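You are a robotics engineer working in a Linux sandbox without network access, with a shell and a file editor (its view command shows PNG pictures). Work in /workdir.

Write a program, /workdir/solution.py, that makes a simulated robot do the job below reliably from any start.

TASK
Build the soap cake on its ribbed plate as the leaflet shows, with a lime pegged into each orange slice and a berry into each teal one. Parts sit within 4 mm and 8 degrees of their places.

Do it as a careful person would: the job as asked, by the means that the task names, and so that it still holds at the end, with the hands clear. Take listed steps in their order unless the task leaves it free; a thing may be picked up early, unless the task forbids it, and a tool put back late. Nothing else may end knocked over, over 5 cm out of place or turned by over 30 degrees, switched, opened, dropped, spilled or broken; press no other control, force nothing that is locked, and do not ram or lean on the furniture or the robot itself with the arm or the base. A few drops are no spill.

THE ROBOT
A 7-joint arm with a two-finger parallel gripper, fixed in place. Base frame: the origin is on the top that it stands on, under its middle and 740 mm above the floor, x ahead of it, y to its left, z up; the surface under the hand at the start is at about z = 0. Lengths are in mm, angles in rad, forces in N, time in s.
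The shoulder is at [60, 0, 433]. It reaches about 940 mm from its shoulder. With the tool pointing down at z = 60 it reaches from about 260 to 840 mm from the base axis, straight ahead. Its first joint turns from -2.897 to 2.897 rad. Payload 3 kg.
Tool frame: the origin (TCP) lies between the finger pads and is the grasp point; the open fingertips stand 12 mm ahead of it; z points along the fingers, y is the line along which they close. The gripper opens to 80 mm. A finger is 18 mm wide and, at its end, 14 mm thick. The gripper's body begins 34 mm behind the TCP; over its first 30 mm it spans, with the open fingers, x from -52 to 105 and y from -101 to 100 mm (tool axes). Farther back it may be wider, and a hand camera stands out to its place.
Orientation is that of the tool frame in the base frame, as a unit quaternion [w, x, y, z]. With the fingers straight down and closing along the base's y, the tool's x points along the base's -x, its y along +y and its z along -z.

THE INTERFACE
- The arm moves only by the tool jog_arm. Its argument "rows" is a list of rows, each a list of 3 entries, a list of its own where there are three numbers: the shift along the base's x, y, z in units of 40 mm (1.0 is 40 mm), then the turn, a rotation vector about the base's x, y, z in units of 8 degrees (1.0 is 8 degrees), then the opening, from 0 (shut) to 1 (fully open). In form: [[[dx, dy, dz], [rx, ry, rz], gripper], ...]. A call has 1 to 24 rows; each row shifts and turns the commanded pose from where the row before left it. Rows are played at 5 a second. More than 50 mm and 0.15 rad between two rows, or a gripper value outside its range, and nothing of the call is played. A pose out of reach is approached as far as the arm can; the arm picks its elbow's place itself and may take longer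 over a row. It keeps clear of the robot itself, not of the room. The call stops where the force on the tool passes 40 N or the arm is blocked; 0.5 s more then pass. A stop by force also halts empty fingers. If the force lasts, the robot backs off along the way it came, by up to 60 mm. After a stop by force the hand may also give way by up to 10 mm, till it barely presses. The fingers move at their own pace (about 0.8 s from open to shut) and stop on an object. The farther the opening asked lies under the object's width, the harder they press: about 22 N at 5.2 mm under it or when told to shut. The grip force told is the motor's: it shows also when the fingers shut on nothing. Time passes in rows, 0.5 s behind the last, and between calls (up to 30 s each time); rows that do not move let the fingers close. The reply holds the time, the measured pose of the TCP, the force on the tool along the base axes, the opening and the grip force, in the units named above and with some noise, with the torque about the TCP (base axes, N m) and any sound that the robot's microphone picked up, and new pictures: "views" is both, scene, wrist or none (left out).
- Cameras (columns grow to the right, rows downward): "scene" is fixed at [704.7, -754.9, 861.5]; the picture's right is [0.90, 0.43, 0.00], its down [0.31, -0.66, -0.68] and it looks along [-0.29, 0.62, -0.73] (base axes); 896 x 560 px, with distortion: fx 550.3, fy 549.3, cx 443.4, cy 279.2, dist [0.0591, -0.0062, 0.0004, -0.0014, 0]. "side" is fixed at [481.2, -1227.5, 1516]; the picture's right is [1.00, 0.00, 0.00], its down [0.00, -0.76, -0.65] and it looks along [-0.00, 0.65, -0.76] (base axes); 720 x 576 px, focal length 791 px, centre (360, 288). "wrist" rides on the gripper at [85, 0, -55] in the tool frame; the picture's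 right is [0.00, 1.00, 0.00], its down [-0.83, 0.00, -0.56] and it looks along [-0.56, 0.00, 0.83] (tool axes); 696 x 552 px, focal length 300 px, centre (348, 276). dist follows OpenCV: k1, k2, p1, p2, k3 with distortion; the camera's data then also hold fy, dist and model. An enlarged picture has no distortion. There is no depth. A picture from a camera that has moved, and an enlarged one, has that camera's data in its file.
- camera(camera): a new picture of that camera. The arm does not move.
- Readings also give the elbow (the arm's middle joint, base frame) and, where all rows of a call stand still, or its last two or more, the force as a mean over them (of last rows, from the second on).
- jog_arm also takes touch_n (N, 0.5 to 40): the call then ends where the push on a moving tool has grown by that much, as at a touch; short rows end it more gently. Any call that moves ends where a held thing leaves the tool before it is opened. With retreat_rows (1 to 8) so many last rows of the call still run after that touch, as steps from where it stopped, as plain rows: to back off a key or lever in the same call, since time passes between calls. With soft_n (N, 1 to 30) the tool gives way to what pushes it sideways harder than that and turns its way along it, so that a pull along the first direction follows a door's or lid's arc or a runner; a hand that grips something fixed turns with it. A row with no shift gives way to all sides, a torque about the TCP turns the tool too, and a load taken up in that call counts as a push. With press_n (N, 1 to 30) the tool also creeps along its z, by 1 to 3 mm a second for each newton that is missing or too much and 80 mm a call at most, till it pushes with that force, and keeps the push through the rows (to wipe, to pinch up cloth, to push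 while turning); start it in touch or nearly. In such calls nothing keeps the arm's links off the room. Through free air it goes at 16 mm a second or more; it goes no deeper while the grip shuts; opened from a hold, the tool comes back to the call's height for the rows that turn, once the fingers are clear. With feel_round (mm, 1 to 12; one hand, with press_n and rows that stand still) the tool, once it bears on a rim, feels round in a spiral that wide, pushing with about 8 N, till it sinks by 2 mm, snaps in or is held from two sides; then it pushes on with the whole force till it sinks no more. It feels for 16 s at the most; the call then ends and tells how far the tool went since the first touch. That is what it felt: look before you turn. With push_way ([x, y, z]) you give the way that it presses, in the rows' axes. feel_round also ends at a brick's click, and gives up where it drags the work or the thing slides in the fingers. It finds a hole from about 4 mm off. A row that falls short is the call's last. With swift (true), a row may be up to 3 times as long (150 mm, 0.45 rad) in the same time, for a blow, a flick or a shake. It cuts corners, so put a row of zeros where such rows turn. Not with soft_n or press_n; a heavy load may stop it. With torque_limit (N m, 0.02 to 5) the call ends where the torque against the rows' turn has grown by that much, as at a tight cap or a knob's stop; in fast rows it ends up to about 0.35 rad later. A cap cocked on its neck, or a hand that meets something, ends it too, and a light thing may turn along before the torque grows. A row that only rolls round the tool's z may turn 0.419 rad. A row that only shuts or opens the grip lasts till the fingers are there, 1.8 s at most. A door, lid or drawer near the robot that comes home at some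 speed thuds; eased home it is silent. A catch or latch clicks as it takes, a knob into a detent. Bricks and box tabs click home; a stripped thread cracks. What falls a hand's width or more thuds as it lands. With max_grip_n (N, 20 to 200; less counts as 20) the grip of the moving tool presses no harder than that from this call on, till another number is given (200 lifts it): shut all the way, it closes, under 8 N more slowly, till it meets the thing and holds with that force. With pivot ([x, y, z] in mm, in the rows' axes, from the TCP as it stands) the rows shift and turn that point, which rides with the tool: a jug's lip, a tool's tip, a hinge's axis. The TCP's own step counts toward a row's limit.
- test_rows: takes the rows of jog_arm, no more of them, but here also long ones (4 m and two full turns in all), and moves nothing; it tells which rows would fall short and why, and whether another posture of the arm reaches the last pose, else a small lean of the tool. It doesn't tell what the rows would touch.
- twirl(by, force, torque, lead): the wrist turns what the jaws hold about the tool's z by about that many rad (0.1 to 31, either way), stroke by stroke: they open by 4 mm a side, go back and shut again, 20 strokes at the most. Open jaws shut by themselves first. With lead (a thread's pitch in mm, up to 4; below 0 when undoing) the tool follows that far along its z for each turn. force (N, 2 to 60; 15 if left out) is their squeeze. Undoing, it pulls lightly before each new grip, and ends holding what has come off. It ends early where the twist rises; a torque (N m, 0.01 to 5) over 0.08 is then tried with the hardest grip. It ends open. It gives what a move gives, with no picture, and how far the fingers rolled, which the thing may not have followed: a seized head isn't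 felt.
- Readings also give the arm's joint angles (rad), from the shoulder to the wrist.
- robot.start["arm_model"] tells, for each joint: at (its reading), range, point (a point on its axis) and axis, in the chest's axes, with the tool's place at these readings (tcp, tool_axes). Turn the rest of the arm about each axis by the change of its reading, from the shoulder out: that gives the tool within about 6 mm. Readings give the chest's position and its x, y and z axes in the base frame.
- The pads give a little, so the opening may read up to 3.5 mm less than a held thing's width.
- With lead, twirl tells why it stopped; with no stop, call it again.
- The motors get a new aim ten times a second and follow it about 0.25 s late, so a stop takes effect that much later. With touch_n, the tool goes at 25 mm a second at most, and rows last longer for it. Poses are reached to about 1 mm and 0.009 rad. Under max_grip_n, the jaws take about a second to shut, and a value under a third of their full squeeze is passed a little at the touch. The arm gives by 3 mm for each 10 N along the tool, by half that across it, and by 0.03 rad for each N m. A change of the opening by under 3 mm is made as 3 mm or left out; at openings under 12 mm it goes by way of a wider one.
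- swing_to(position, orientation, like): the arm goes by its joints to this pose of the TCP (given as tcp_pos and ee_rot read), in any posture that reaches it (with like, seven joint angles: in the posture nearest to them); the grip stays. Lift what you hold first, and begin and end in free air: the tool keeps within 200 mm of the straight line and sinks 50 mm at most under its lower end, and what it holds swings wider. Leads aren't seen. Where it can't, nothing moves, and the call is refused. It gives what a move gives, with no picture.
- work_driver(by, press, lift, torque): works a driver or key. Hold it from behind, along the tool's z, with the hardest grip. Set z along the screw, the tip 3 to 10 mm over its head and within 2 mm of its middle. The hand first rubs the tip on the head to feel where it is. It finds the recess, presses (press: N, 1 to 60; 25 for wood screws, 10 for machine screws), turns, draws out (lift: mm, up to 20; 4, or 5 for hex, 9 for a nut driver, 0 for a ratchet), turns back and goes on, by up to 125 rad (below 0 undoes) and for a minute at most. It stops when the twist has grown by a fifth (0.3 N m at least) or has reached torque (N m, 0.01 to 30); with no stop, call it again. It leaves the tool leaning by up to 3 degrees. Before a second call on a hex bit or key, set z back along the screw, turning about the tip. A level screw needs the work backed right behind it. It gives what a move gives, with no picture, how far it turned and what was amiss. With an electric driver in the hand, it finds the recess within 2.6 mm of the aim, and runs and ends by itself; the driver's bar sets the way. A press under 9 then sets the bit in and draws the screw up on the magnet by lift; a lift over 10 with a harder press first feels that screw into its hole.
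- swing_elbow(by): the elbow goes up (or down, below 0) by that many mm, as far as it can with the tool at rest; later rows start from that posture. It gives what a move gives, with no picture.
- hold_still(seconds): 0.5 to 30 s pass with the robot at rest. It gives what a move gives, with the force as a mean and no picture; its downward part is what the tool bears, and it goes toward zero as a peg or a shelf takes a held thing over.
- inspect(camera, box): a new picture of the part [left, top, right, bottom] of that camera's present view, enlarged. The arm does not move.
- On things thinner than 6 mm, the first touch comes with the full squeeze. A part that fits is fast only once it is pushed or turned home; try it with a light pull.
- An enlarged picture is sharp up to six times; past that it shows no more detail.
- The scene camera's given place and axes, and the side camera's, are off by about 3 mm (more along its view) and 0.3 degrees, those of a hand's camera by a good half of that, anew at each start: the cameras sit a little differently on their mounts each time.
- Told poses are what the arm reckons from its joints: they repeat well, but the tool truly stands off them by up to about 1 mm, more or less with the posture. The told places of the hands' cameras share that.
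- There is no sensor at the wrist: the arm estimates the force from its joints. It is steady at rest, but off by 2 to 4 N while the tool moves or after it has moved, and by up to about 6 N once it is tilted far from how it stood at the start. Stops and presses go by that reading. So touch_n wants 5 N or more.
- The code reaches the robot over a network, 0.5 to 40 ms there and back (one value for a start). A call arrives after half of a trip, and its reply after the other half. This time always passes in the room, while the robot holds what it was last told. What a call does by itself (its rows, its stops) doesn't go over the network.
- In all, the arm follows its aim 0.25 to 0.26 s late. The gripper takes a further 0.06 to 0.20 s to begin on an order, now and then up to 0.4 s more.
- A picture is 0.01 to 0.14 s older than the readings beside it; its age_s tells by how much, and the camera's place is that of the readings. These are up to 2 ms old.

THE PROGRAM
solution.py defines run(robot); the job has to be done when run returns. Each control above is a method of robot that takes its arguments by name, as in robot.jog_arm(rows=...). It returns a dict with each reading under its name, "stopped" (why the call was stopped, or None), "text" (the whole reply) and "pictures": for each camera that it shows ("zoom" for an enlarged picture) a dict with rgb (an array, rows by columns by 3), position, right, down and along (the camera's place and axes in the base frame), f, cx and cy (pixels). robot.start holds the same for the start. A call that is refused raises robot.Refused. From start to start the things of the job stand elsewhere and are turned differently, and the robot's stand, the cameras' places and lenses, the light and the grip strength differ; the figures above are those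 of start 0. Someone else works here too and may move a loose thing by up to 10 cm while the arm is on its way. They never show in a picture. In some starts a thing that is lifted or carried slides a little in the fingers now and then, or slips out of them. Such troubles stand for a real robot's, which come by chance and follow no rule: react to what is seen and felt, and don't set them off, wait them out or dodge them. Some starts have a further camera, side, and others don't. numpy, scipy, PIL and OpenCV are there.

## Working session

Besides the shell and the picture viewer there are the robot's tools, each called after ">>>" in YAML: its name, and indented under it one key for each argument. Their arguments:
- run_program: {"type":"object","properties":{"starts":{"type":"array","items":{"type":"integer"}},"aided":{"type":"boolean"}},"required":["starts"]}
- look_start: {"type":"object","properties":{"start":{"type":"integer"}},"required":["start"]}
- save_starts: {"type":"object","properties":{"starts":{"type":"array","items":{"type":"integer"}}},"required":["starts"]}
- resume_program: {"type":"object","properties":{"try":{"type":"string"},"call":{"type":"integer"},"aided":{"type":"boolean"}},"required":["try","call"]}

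Start 0 reads:
t: 0.0
tcp_pos: [555.4, 30.4, 301.0]
ee_rot: [0.0, 0.0, 1.0, 0.0]
force: [0.0, 0.0, 0.0]
moment: [0.0, 0.0, 0.0]
width: 80.0
gripper_force: 0.2
joint angles: [-0.157, 0.042, 0.218, 2.391, -0.014, 0.71, 0.072]
elbow: [155.0, 3.1, 745.1]
chest position: [0.0, 0.0, 432.9]
chest axes: [[1.0, 0.0, 0.0], [0.0, 1.0, 0.0], [0.0, 0.0, 1.0]]
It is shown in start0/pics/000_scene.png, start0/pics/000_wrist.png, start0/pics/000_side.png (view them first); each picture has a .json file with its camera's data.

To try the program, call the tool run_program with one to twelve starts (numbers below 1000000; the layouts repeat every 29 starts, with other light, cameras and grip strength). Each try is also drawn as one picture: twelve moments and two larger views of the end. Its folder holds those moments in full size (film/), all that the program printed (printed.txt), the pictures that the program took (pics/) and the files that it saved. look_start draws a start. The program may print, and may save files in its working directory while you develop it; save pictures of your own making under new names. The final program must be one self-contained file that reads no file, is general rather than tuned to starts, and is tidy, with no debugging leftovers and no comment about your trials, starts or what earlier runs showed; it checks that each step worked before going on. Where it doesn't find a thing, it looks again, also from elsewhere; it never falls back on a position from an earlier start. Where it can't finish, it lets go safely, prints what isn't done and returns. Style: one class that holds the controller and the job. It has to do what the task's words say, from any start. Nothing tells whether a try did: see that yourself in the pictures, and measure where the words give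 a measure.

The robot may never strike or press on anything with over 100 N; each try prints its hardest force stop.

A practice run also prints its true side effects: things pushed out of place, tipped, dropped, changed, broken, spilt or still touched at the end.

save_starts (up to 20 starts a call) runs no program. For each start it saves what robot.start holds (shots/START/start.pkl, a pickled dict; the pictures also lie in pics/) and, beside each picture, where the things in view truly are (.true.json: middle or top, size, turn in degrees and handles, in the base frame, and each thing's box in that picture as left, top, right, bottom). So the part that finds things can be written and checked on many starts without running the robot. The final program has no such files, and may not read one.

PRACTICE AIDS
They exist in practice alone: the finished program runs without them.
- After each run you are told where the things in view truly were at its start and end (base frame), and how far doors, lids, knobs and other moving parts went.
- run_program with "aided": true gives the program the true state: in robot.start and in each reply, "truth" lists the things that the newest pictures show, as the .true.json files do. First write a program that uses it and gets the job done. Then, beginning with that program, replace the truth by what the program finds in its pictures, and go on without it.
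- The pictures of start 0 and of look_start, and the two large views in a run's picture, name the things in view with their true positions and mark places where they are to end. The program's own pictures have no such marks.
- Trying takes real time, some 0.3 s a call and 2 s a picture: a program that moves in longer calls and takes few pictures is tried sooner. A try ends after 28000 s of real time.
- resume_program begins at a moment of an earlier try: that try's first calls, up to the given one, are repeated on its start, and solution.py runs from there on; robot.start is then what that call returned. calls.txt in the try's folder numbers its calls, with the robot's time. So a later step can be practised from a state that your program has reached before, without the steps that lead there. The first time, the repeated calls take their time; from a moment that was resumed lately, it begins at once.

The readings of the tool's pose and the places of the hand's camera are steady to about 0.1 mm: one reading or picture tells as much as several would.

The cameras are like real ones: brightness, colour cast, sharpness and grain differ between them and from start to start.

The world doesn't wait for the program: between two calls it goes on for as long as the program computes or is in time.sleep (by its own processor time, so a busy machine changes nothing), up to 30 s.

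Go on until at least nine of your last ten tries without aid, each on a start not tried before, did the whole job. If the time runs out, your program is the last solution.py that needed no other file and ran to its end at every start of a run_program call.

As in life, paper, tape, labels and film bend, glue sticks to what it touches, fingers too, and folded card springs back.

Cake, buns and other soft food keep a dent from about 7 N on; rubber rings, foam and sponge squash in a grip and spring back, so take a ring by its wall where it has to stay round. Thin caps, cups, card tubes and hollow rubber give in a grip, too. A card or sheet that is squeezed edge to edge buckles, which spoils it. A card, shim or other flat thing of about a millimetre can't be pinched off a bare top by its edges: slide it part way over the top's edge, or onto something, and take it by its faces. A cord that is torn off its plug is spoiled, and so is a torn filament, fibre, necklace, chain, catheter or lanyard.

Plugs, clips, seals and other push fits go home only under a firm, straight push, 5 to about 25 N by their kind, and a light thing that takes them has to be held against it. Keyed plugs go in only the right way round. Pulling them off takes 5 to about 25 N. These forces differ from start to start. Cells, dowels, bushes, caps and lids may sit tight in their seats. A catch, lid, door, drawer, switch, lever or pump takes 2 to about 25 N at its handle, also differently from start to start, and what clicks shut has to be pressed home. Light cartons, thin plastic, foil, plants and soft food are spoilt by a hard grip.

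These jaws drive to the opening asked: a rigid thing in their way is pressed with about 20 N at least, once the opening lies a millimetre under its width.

```bash
cd /workdir; ls -laR . | head -50; for f in start0/pics/*.json; do echo $f; cat $f; echo; done; nproc; free -g; python3 -c "import cv2, scipy, numpy; print(cv2.__version__, scipy.__version__, numpy.__version__)"
```

```text
.:
total 16
drwxr-xr-x  4 agent agent 4096 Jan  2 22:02 .
drwxr-xr-x 22 root  root  4096 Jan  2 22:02 ..
drwxr-xr-x  2 agent agent 4096 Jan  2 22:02 pics
drwxr-xr-x  3 agent agent 4096 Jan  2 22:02 start0

./pics:
total 8
drwxr-xr-x 2 agent agent 4096 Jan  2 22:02 .
drwxr-xr-x 4 agent agent 4096 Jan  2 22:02 ..

./start0:
total 12
drwxr-xr-x 3 agent agent 4096 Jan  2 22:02 .
drwxr-xr-x 4 agent agent 4096 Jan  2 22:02 ..
drwxr-xr-x 2 agent agent 4096 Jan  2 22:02 pics

./start0/pics:
total 1828
drwxr-xr-x 2 agent agent   4096 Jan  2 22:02 .
drwxr-xr-x 3 agent agent   4096 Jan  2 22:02 ..
-rw-r--r-- 1 agent agent    273 Jan  1  1970 000_scene.json
-rw-r--r-- 1 agent agent 641414 Jan  1  1970 000_scene.png
-rw-r--r-- 1 agent agent    192 Jan  1  1970 000_side.json
-rw-r--r-- 1 agent agent 642307 Jan  1  1970 000_side.png
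-rw-r--r-- 1 agent agent    192 Jan  1  1970 000_wrist.json
-rw-r--r-- 1 agent agent 561592 Jan  1  1970 000_wrist.png
start0/pics/000_scene.json
{"position": [704.7, -754.9, 861.5], "right": [0.9021, 0.4314, 0.0], "down": [0.3148, -0.6582, -0.6838], "along": [-0.295, 0.6169, -0.7296], "f": 550.3, "cx": 443.4, "cy": 279.2, "fy": 549.3, "dist": [0.0591, -0.0062, 0.0004, -0.0014, 0], "model": "radial", "age_s": 0.041}
start0/pics/000_side.json
{"position": [481.2, -1227.5, 1516.0], "right": [1.0, 0.0043, 0.0], "down": [0.0033, -0.762, -0.6475], "along": [-0.0028, 0.6475, -0.762], "f": 791.3, "cx": 360.0, "cy": 288.0, "age_s": 0.043}
start0/pics/000_wrist.json
{"position": [468.8, 31.6, 355.2], "right": [-0.0001, 1.0, 0.0004], "down": [0.8282, -0.0002, 0.5604], "along": [0.5604, 0.0003, -0.8282], "f": 300.0, "cx": 348.0, "cy": 276.0, "age_s": 0.033}
2
               total        used        free      shared  buff/cache   available
Mem:               3           0           3           0           0           3
Swap:              0           0           0
4.12.0 1.16.1 2.3.5
```

View /workdir/start0/pics/000_scene.png

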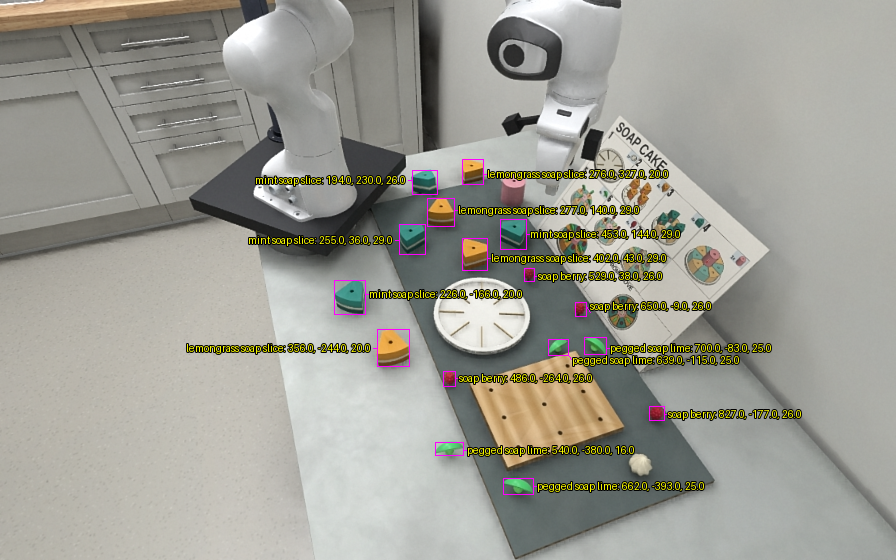

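View /workdir/start0/pics/000_wrist.png

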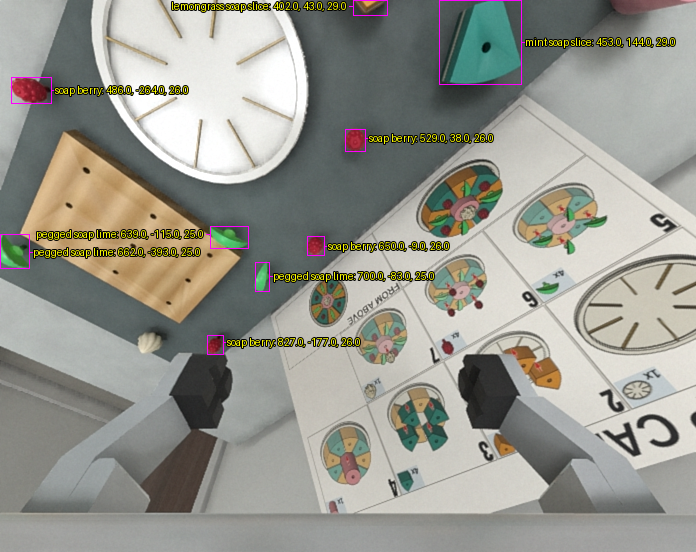

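View /workdir/start0/pics/000_side.png

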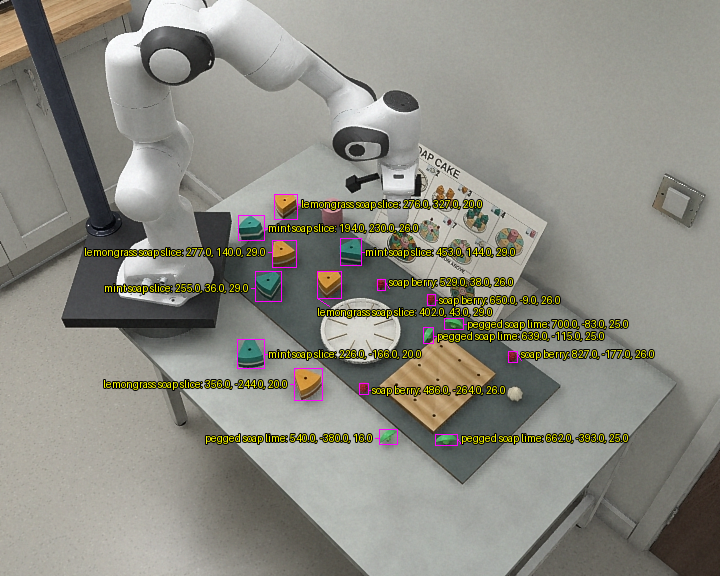

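>>> save_starts:
  starts: [0,1,2,3,4,5,6,7,8,9,10,11,12,13,14]

```text
shots/0: start.pkl, pics/000_scene.true.json, pics/000_wrist.true.json, pics/000_side.true.json
shots/1: start.pkl, pics/000_scene.true.json, pics/000_wrist.true.json, pics/000_side.true.json
shots/2: start.pkl, pics/000_scene.true.json, pics/000_wrist.true.json, pics/000_side.true.json
shots/3: start.pkl, pics/000_scene.true.json, pics/000_wrist.true.json, pics/000_side.true.json
shots/4: start.pkl, pics/000_scene.true.json, pics/000_wrist.true.json, pics/000_side.true.json
shots/5: start.pkl, pics/000_scene.true.json, pics/000_wrist.true.json, pics/000_side.true.json
shots/6: start.pkl, pics/000_scene.true.json, pics/000_wrist.true.json, pics/000_side.true.json
shots/7: start.pkl, pics/000_scene.true.json, pics/000_wrist.true.json, pics/000_side.true.json
shots/8: start.pkl, pics/000_scene.true.json, pics/000_wrist.true.json, pics/000_side.true.json
shots/9: start.pkl, pics/000_scene.true.json, pics/000_wrist.true.json, pics/000_side.true.json
shots/10: start.pkl, pics/000_scene.true.json, pics/000_wrist.true.json, pics/000_side.true.json
shots/11: start.pkl, pics/000_scene.true.json, pics/000_wrist.true.json, pics/000_side.true.json
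shots/12: start.pkl, pics/000_scene.true.json, pics/000_wrist.true.json, pics/000_side.true.json
shots/13: start.pkl, pics/000_scene.true.json, pics/000_wrist.true.json, pics/000_side.true.json
shots/14: start.pkl, pics/000_scene.true.json, pics/000_wrist.true.json, pics/000_side.true.json
```

```bash
cd /workdir; ls -R shots/0 shots/1; cat shots/0/pics/000_scene.true.json; echo; python3 -c "
import pickle
d=pickle.load(open('shots/0/start.pkl','rb'))
for k,v in d.items():
    if k=='pictures':
        for c,p in v.items(): print(c,{a:(b if a!='rgb' else b.shape) for a,b in p.items()})
    else: print(k,repr(v))
"
```

```text
shots/0:
pics
start.pkl

shots/0/pics:
000_scene.json
000_scene.png
000_scene.true.json
000_side.json
000_side.png
000_side.true.json
000_wrist.json
000_wrist.png
000_wrist.true.json

shots/1:
pics
start.pkl

shots/1/pics:
000_scene.json
000_scene.png
000_scene.true.json
000_side.json
000_side.png
000_side.true.json
000_wrist.json
000_wrist.png
000_wrist.true.json
{"time_s": 0.0, "things": [{"name": "lemongrass soap slice", "centre": [356.0, -244.0, 20.0], "size": [53.0, 60.0, 40.0], "yaw": -48.0, "tilt": 0, "foot_top_z": [0.0, 40.0], "box": [377, 329, 409, 366]}, {"name": "pegged soap lime", "centre": [662.0, -393.0, 25.0], "size": [14.0, 47.0, 33.0], "yaw": 97.0, "tilt": 0, "foot_top_z": [9.0, 42.0], "box": [503, 478, 533, 494]}, {"name": "mint soap slice", "centre": [255.0, 36.0, 29.0], "size": [53.0, 60.0, 40.0], "yaw": -135.0, "tilt": 0, "foot_top_z": [9.0, 49.0], "box": [399, 224, 425, 254]}, {"name": "soap berry", "centre": [486.0, -264.0, 26.0], "size": [19.0, 19.0, 33.0], "yaw": -119.0, "tilt": 0, "foot_top_z": [9.0, 42.0], "box": [443, 371, 455, 386]}, {"name": "lemongrass soap slice", "centre": [276.0, 327.0, 20.0], "size": [53.0, 60.0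, 40.0], "yaw": -155.0, "tilt": 0, "foot_top_z": [0.0, 40.0], "box": [462, 159, 483, 184]}, {"name": "pegged soap lime", "centre": [540.0, -380.0, 16.0], "size": [14.0, 47.0, 33.0], "yaw": 126.0, "tilt": 0, "foot_top_z": [0.0, 33.0], "box": [435, 442, 463, 455]}, {"name": "mint soap slice", "centre": [226.0, -166.0, 20.0], "size": [53.0, 60.0, 40.0], "yaw": -84.0, "tilt": 0, "foot_top_z": [0.0, 40.0], "box": [334, 280, 365, 314]}, {"name": "soap berry", "centre": [650.0, -9.0, 26.0], "size": [19.0, 19.0, 33.0], "yaw": 175.0, "tilt": 0, "foot_top_z": [9.0, 42.0], "box": [575, 302, 586, 316]}, {"name": "lemongrass soap slice", "centre": [277.0, 140.0, 29.0], "size": [53.0, 60.0, 40.0], "yaw": -67.0, "tilt": 0, "foot_top_z": [9.0, 49.0], "box": [427, 198, 454, 226]}, {"name": "pegged soap lime", "centre": [639.0, -115.0, 25.0], "size": [14.0, 47.0, 33.0], "yaw": -31.0, "tilt": 0, "foot_top_z": [9.0, 42.0], "box": [548, 339, 568, 355]}, {"name": "mint soap slice", "centre": [453.0, 144.0, 29.0], "size": [53.0, 60.0, 40.0], "yaw": 12.0, "tilt": 0, "foot_top_z": [9.0, 49.0], "box": [500, 219, 526, 249]}, {"name": "soap berry", "centre": [827.0, -177.0, 26.0], "size": [19.0, 19.0, 33.0], "yaw": 0.0, "tilt": 0, "foot_top_z": [9.0, 42.0], "box": [649, 406, 664, 420]}, {"name": "lemongrass soap slice", "centre": [402.0, 43.0, 29.0], "size": [53.0, 60.0, 40.0], "yaw": -155.0, "tilt": 0, "foot_top_z": [9.0, 49.0], "box": [462, 238, 487, 270]}, {"name": "pegged soap lime", "centre": [700.0, -83.0, 25.0], "size": [14.0, 47.0, 33.0], "yaw": 70.0, "tilt": 0, "foot_top_z": [9.0, 42.0], "box": [584, 337, 606, 354]}, {"name": "mint soap slice", "centre": [194.0, 230.0, 26.0], "size": [53.0, 60.0, 40.0], "yaw": 152.0, "tilt": 14, "foot_top_z": [-1.0, 53.0], "box": [412, 170, 437, 194]}, {"name":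 "soap berry", "centre": [529.0, 38.0, 26.0], "size": [19.0, 19.0, 33.0], "yaw": 38.0, "tilt": 0, "foot_top_z": [9.0, 42.0], "box": [524, 268, 534, 281]}]}
stopped None
text 't: 0.0\ntcp_pos: [555.4, 30.4, 301.0]\nee_rot: [0.0, 0.0, 1.0, 0.0]\nforce: [0.0, 0.0, 0.0]\nmoment: [0.0, 0.0, 0.0]\nwidth: 80.0\ngripper_force: 0.2\njoint angles: [-0.157, 0.042, 0.218, 2.391, -0.014, 0.71, 0.072]\nelbow: [155.0, 3.1, 745.1]\nchest position: [0.0, 0.0, 432.9]\nchest axes: [[1.0, 0.0, 0.0], [0.0, 1.0, 0.0], [0.0, 0.0, 1.0]]'
t 0.0
tcp_pos [555.4, 30.4, 301.0]
ee_rot [0.0, 0.0, 1.0, 0.0]
force [0.0, 0.0, 0.0]
moment [0.0, 0.0, 0.0]
width 80.0
gripper_force 0.2
joint angles [-0.157, 0.042, 0.218, 2.391, -0.014, 0.71, 0.072]
elbow [155.0, 3.1, 745.1]
chest position [0.0, 0.0, 432.9]
chest axes [[1.0, 0.0, 0.0], [0.0, 1.0, 0.0], [0.0, 0.0, 1.0]]
scene {'position': array([ 704.7, -754.9,  861.5]), 'right': array([0.9021, 0.4314, 0.    ]), 'down': array([ 0.3148, -0.6582, -0.6838]), 'along': array([-0.295 ,  0.6169, -0.7296]), 'f': 550.3, 'cx': 443.4, 'cy': 279.2, 'fy': 549.3, 'dist': array([ 0.0591, -0.0062,  0.0004, -0.0014,  0.    ]), 'model': 'radial', 'age_s': 0.041, 'rgb': (560, 896, 3)}
wrist {'position': array([468.8,  31.6, 355.2]), 'right': array([-1.e-04,  1.e+00,  4.e-04]), 'down': array([ 8.282e-01, -2.000e-04,  5.604e-01]), 'along': array([ 5.604e-01,  3.000e-04, -8.282e-01]), 'f': 300.0, 'cx': 348.0, 'cy': 276.0, 'age_s': 0.033, 'rgb': (552, 696, 3)}
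side {'position': array([  481.2, -1227.5,  1516. ]), 'right': array([1.    , 0.0043, 0.    ]), 'down': array([ 0.0033, -0.762 , -0.6475]), 'along': array([-0.0028,  0.6475, -0.762 ]), 'f': 791.3, 'cx': 360.0, 'cy': 288.0, 'age_s': 0.043, 'rgb': (576, 720, 3)}
arm_model {'at': [-0.15778, 0.04189, 0.21869, 2.3904, -0.01396, 0.71035, 0.07121], 'range': [[-2.86234, 2.86234], [-1.72788, 1.72788], [-2.86234, 2.86234], [0.10472, 3.03687], [-2.86234, 2.86234], [-0.57596, 3.12414], [-3.64774, 2.07694]], 'point': [[60.0, 0.0, 0.0], [60.0, 0.0, 0.0], [73.1, -2.1, 315.8], [155.3, 3.0, 312.4], [467.6, 24.1, 75.1], [467.6, 24.1, 75.1], [555.4, 30.4, -31.9]], 'axis': [[0.0, 0.0, 1.0], [0.1571, 0.9876, 0.0], [0.0413, -0.0066, 0.9991], [-0.0607, 0.9981, 0.0091], [0.6505, 0.0465, -0.7581], [-0.0713, 0.9975, 0.0], [0.0, 0.0, -1.0]], 'slides': [False, False, False, False, False, False, False], 'tcp': [555.4, 30.4, -131.9], 'tool_axes': [[-1.0, -0.0001, 0.0], [-0.0001, 1.0, 0.0], [0.0, 0.0, -1.0]]}
```

View /workdir/shots/0/pics/000_scene.png

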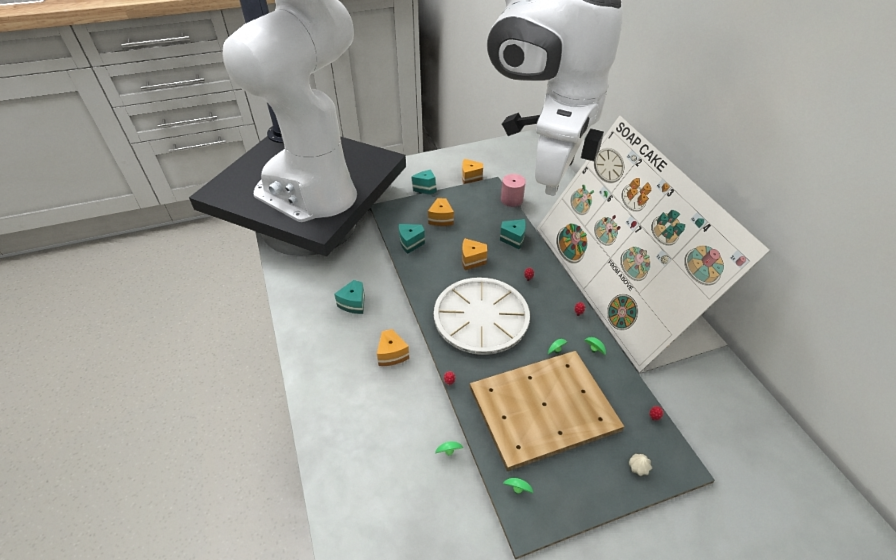

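```bash
cd /workdir; mkdir -p tmp; python3 -c "
from PIL import Image
for k,(a,b) in enumerate([(1,5),(5,9),(9,13)]):
    im=Image.new('RGB',(896*2,560*2))
    for i,s in enumerate(range(a,b)):
        p=Image.open(f'shots/{s}/pics/000_scene.png'); print(s,p.size)
        im.paste(p,((i%2)*896,(i//2)*560))
    im.save(f'tmp/m{k}.png')
"; ls shots/*/pics/*side.png
```

```text
1 (896, 560)
2 (896, 560)
3 (896, 560)
4 (896, 560)
5 (896, 560)
6 (896, 560)
7 (896, 560)
8 (896, 560)
9 (896, 560)
10 (896, 560)
11 (896, 560)
12 (896, 560)
shots/0/pics/000_side.png
shots/1/pics/000_side.png
shots/10/pics/000_side.png
shots/11/pics/000_side.png
shots/12/pics/000_side.png
shots/13/pics/000_side.png
shots/14/pics/000_side.png
shots/2/pics/000_side.png
shots/3/pics/000_side.png
shots/4/pics/000_side.png
shots/5/pics/000_side.png
shots/6/pics/000_side.png
shots/7/pics/000_side.png
shots/8/pics/000_side.png
shots/9/pics/000_side.png
```

View /workdir/tmp/m0.png

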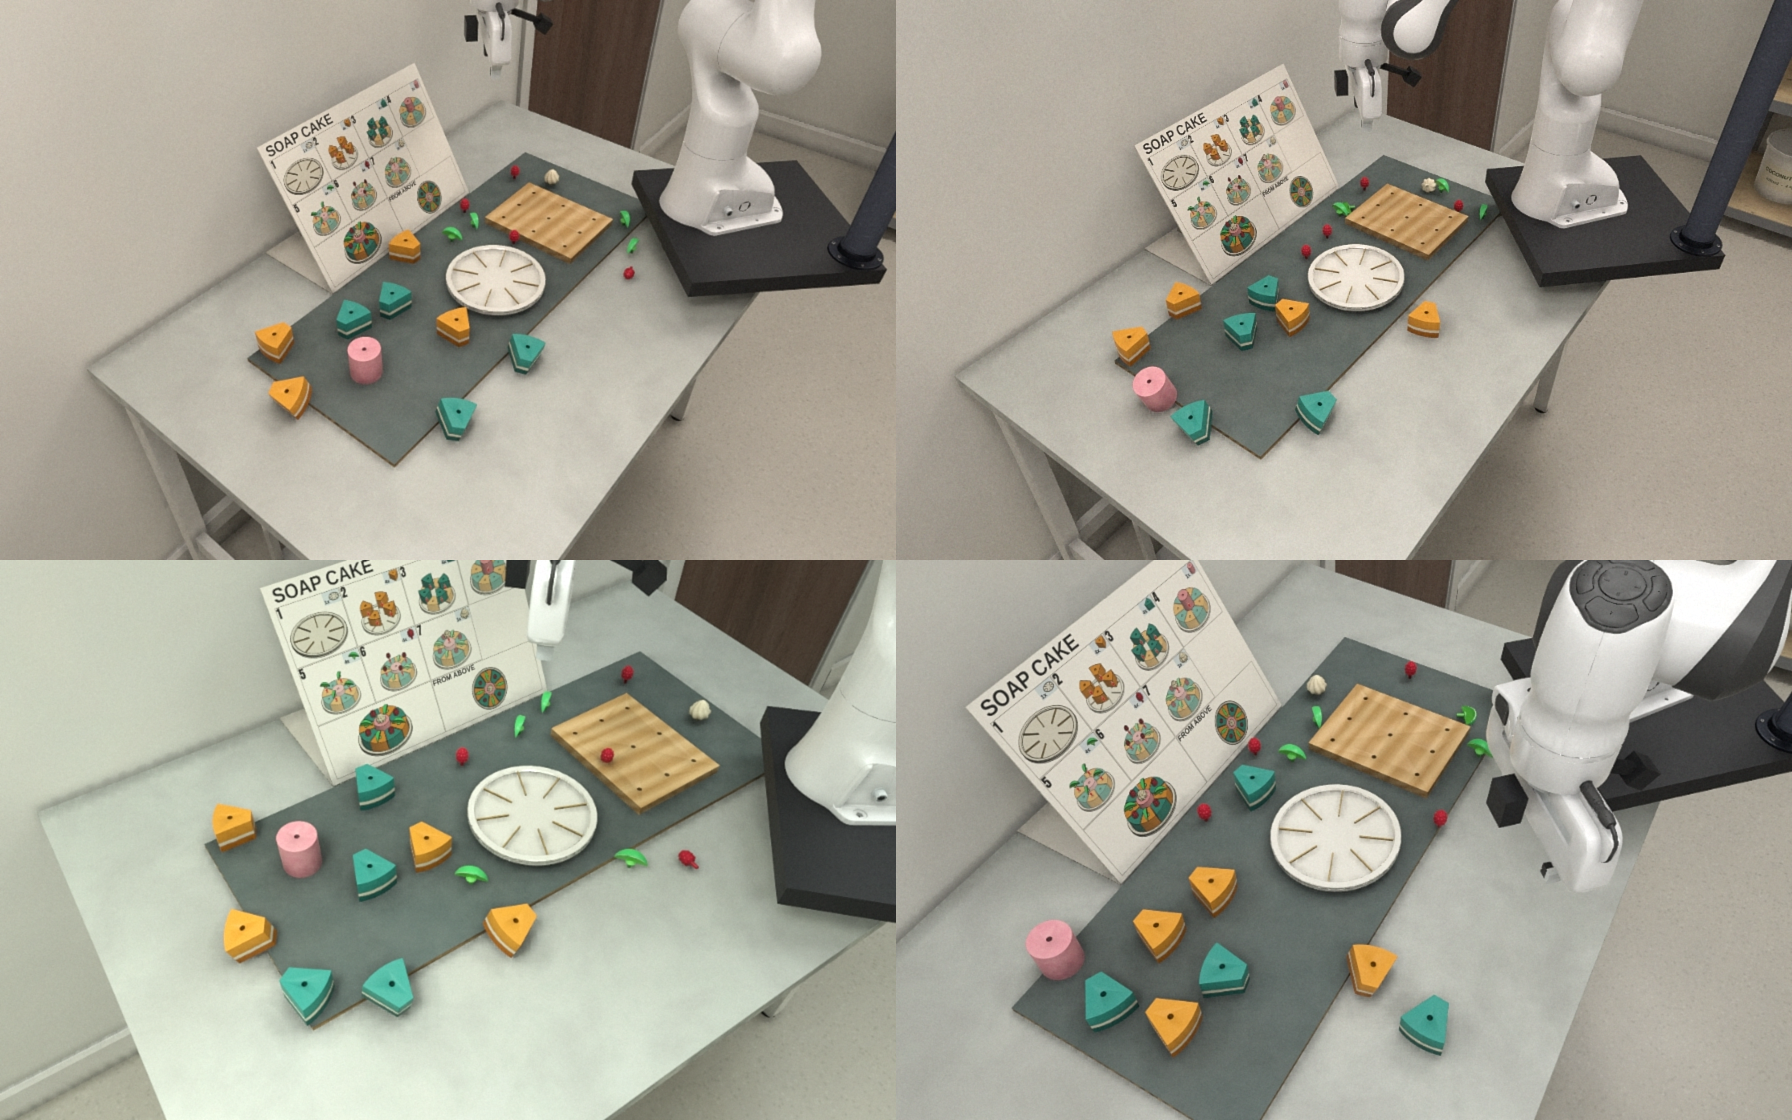

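View /workdir/tmp/m1.png

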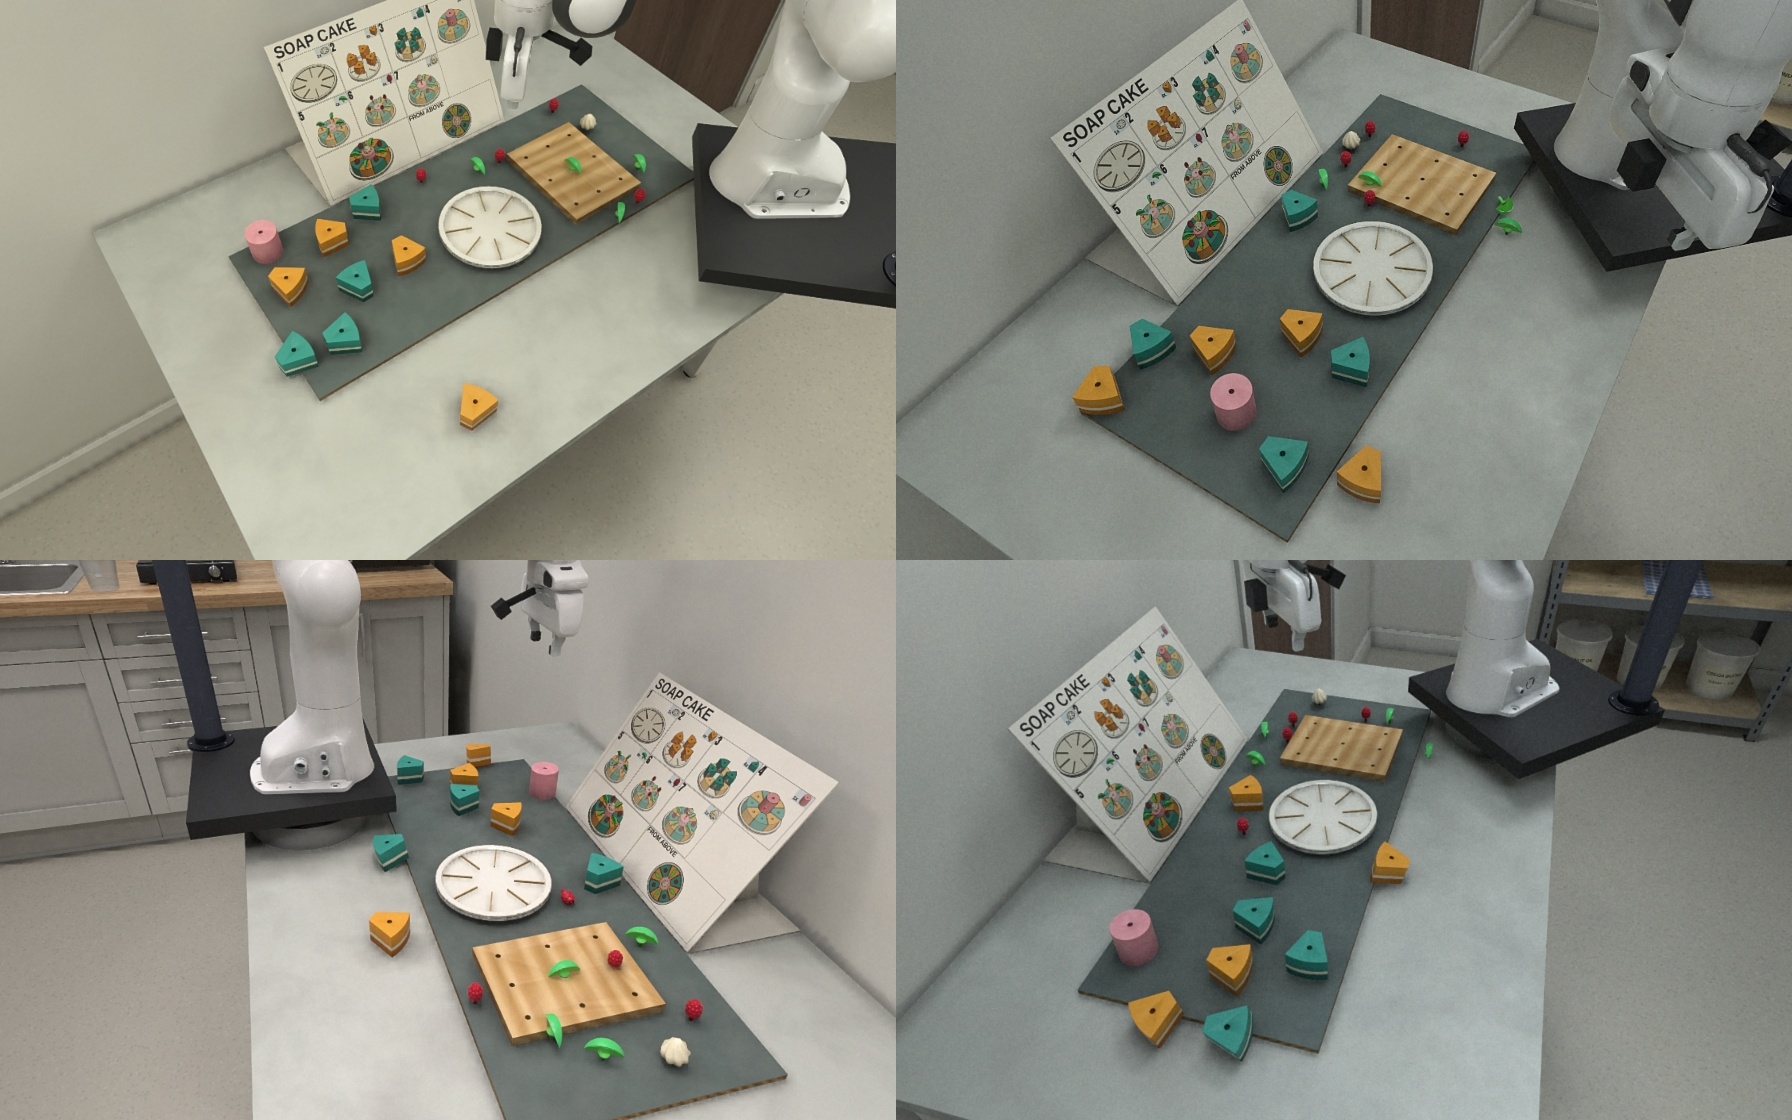

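View /workdir/tmp/m2.png

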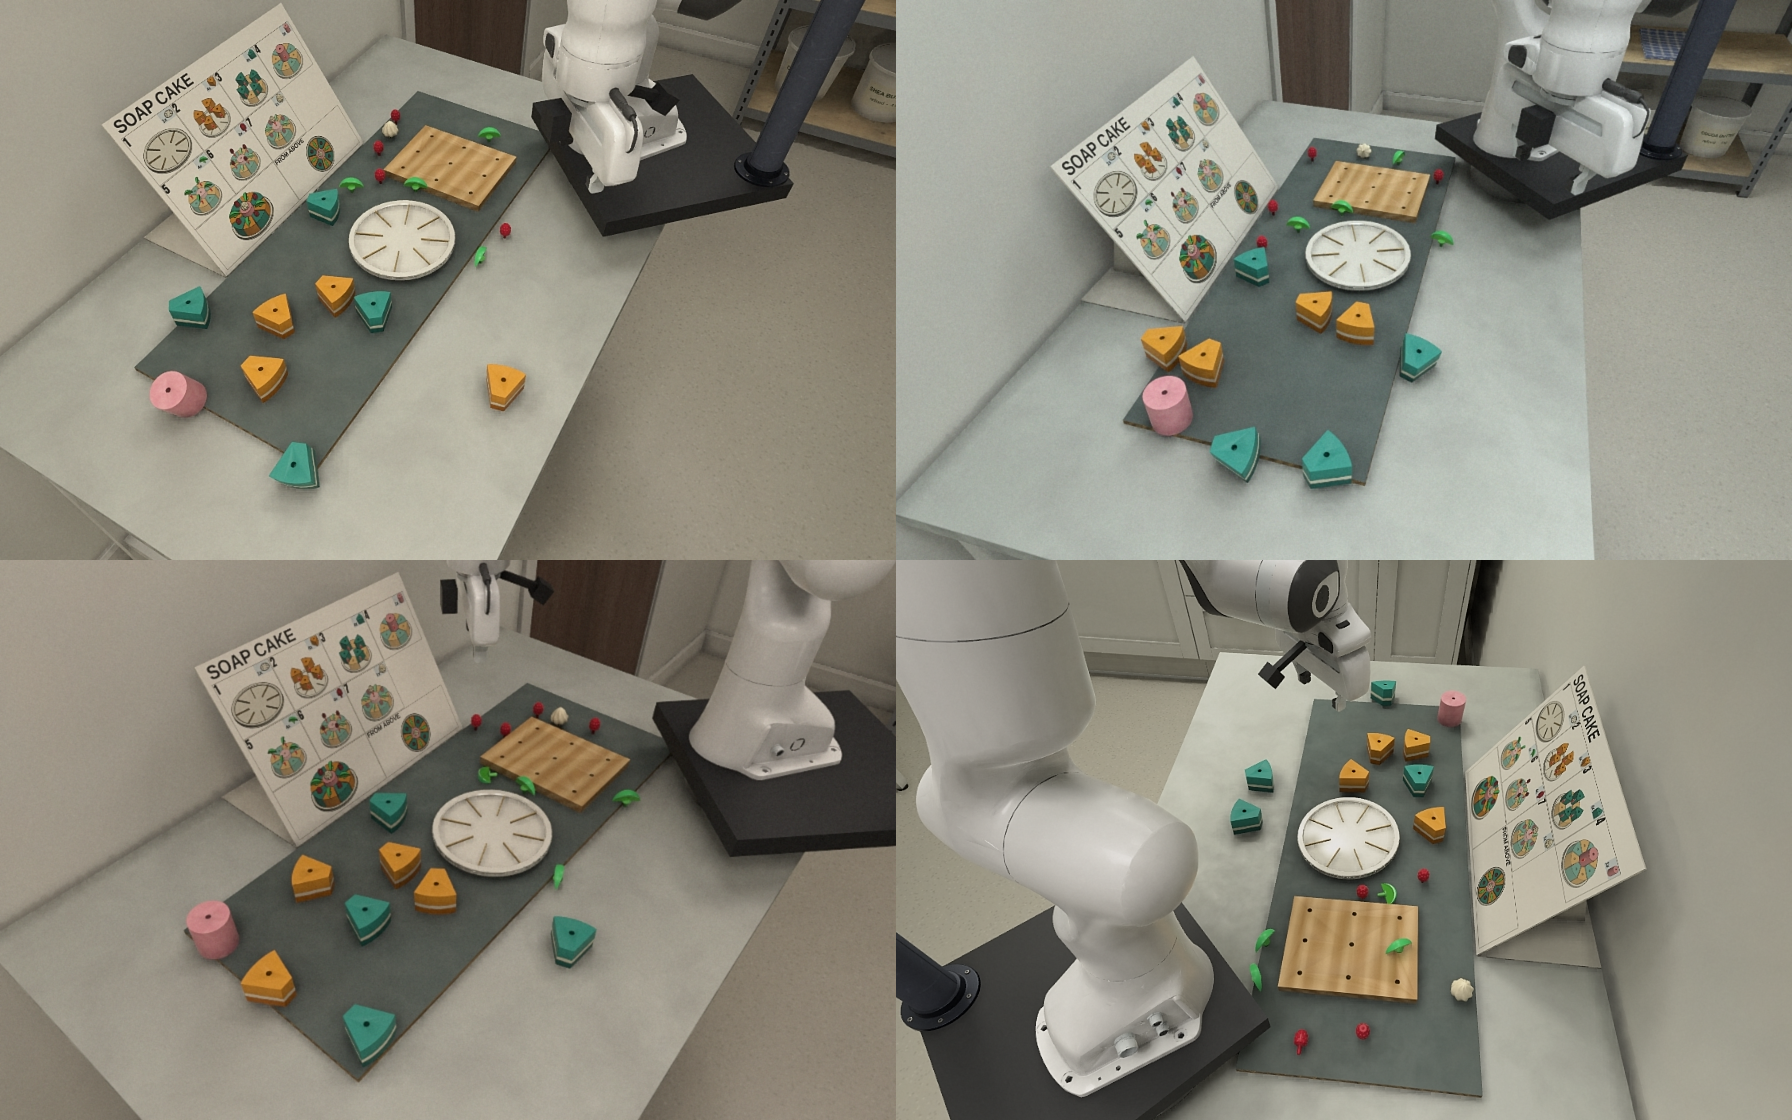

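>>> save_starts:
  starts: [15,16,17,18,19,20,21,22,23,24,25,26,27,28]

```text
shots/15: start.pkl, pics/000_scene.true.json, pics/000_wrist.true.json, pics/000_side.true.json
shots/16: start.pkl, pics/000_scene.true.json, pics/000_wrist.true.json, pics/000_side.true.json
shots/17: start.pkl, pics/000_scene.true.json, pics/000_wrist.true.json, pics/000_side.true.json
shots/18: start.pkl, pics/000_scene.true.json, pics/000_wrist.true.json, pics/000_side.true.json
shots/19: start.pkl, pics/000_scene.true.json, pics/000_wrist.true.json, pics/000_side.true.json
shots/20: start.pkl, pics/000_scene.true.json, pics/000_wrist.true.json, pics/000_side.true.json
shots/21: start.pkl, pics/000_scene.true.json, pics/000_wrist.true.json, pics/000_side.true.json
shots/22: start.pkl, pics/000_scene.true.json, pics/000_wrist.true.json, pics/000_side.true.json
shots/23: start.pkl, pics/000_scene.true.json, pics/000_wrist.true.json, pics/000_side.true.json
shots/24: start.pkl, pics/000_scene.true.json, pics/000_wrist.true.json, pics/000_side.true.json
shots/25: start.pkl, pics/000_scene.true.json, pics/000_wrist.true.json, pics/000_side.true.json
shots/26: start.pkl, pics/000_scene.true.json, pics/000_wrist.true.json, pics/000_side.true.json
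shots/27: start.pkl, pics/000_scene.true.json, pics/000_wrist.true.json, pics/000_side.true.json
shots/28: start.pkl, pics/000_scene.true.json, pics/000_wrist.true.json, pics/000_side.true.json
```

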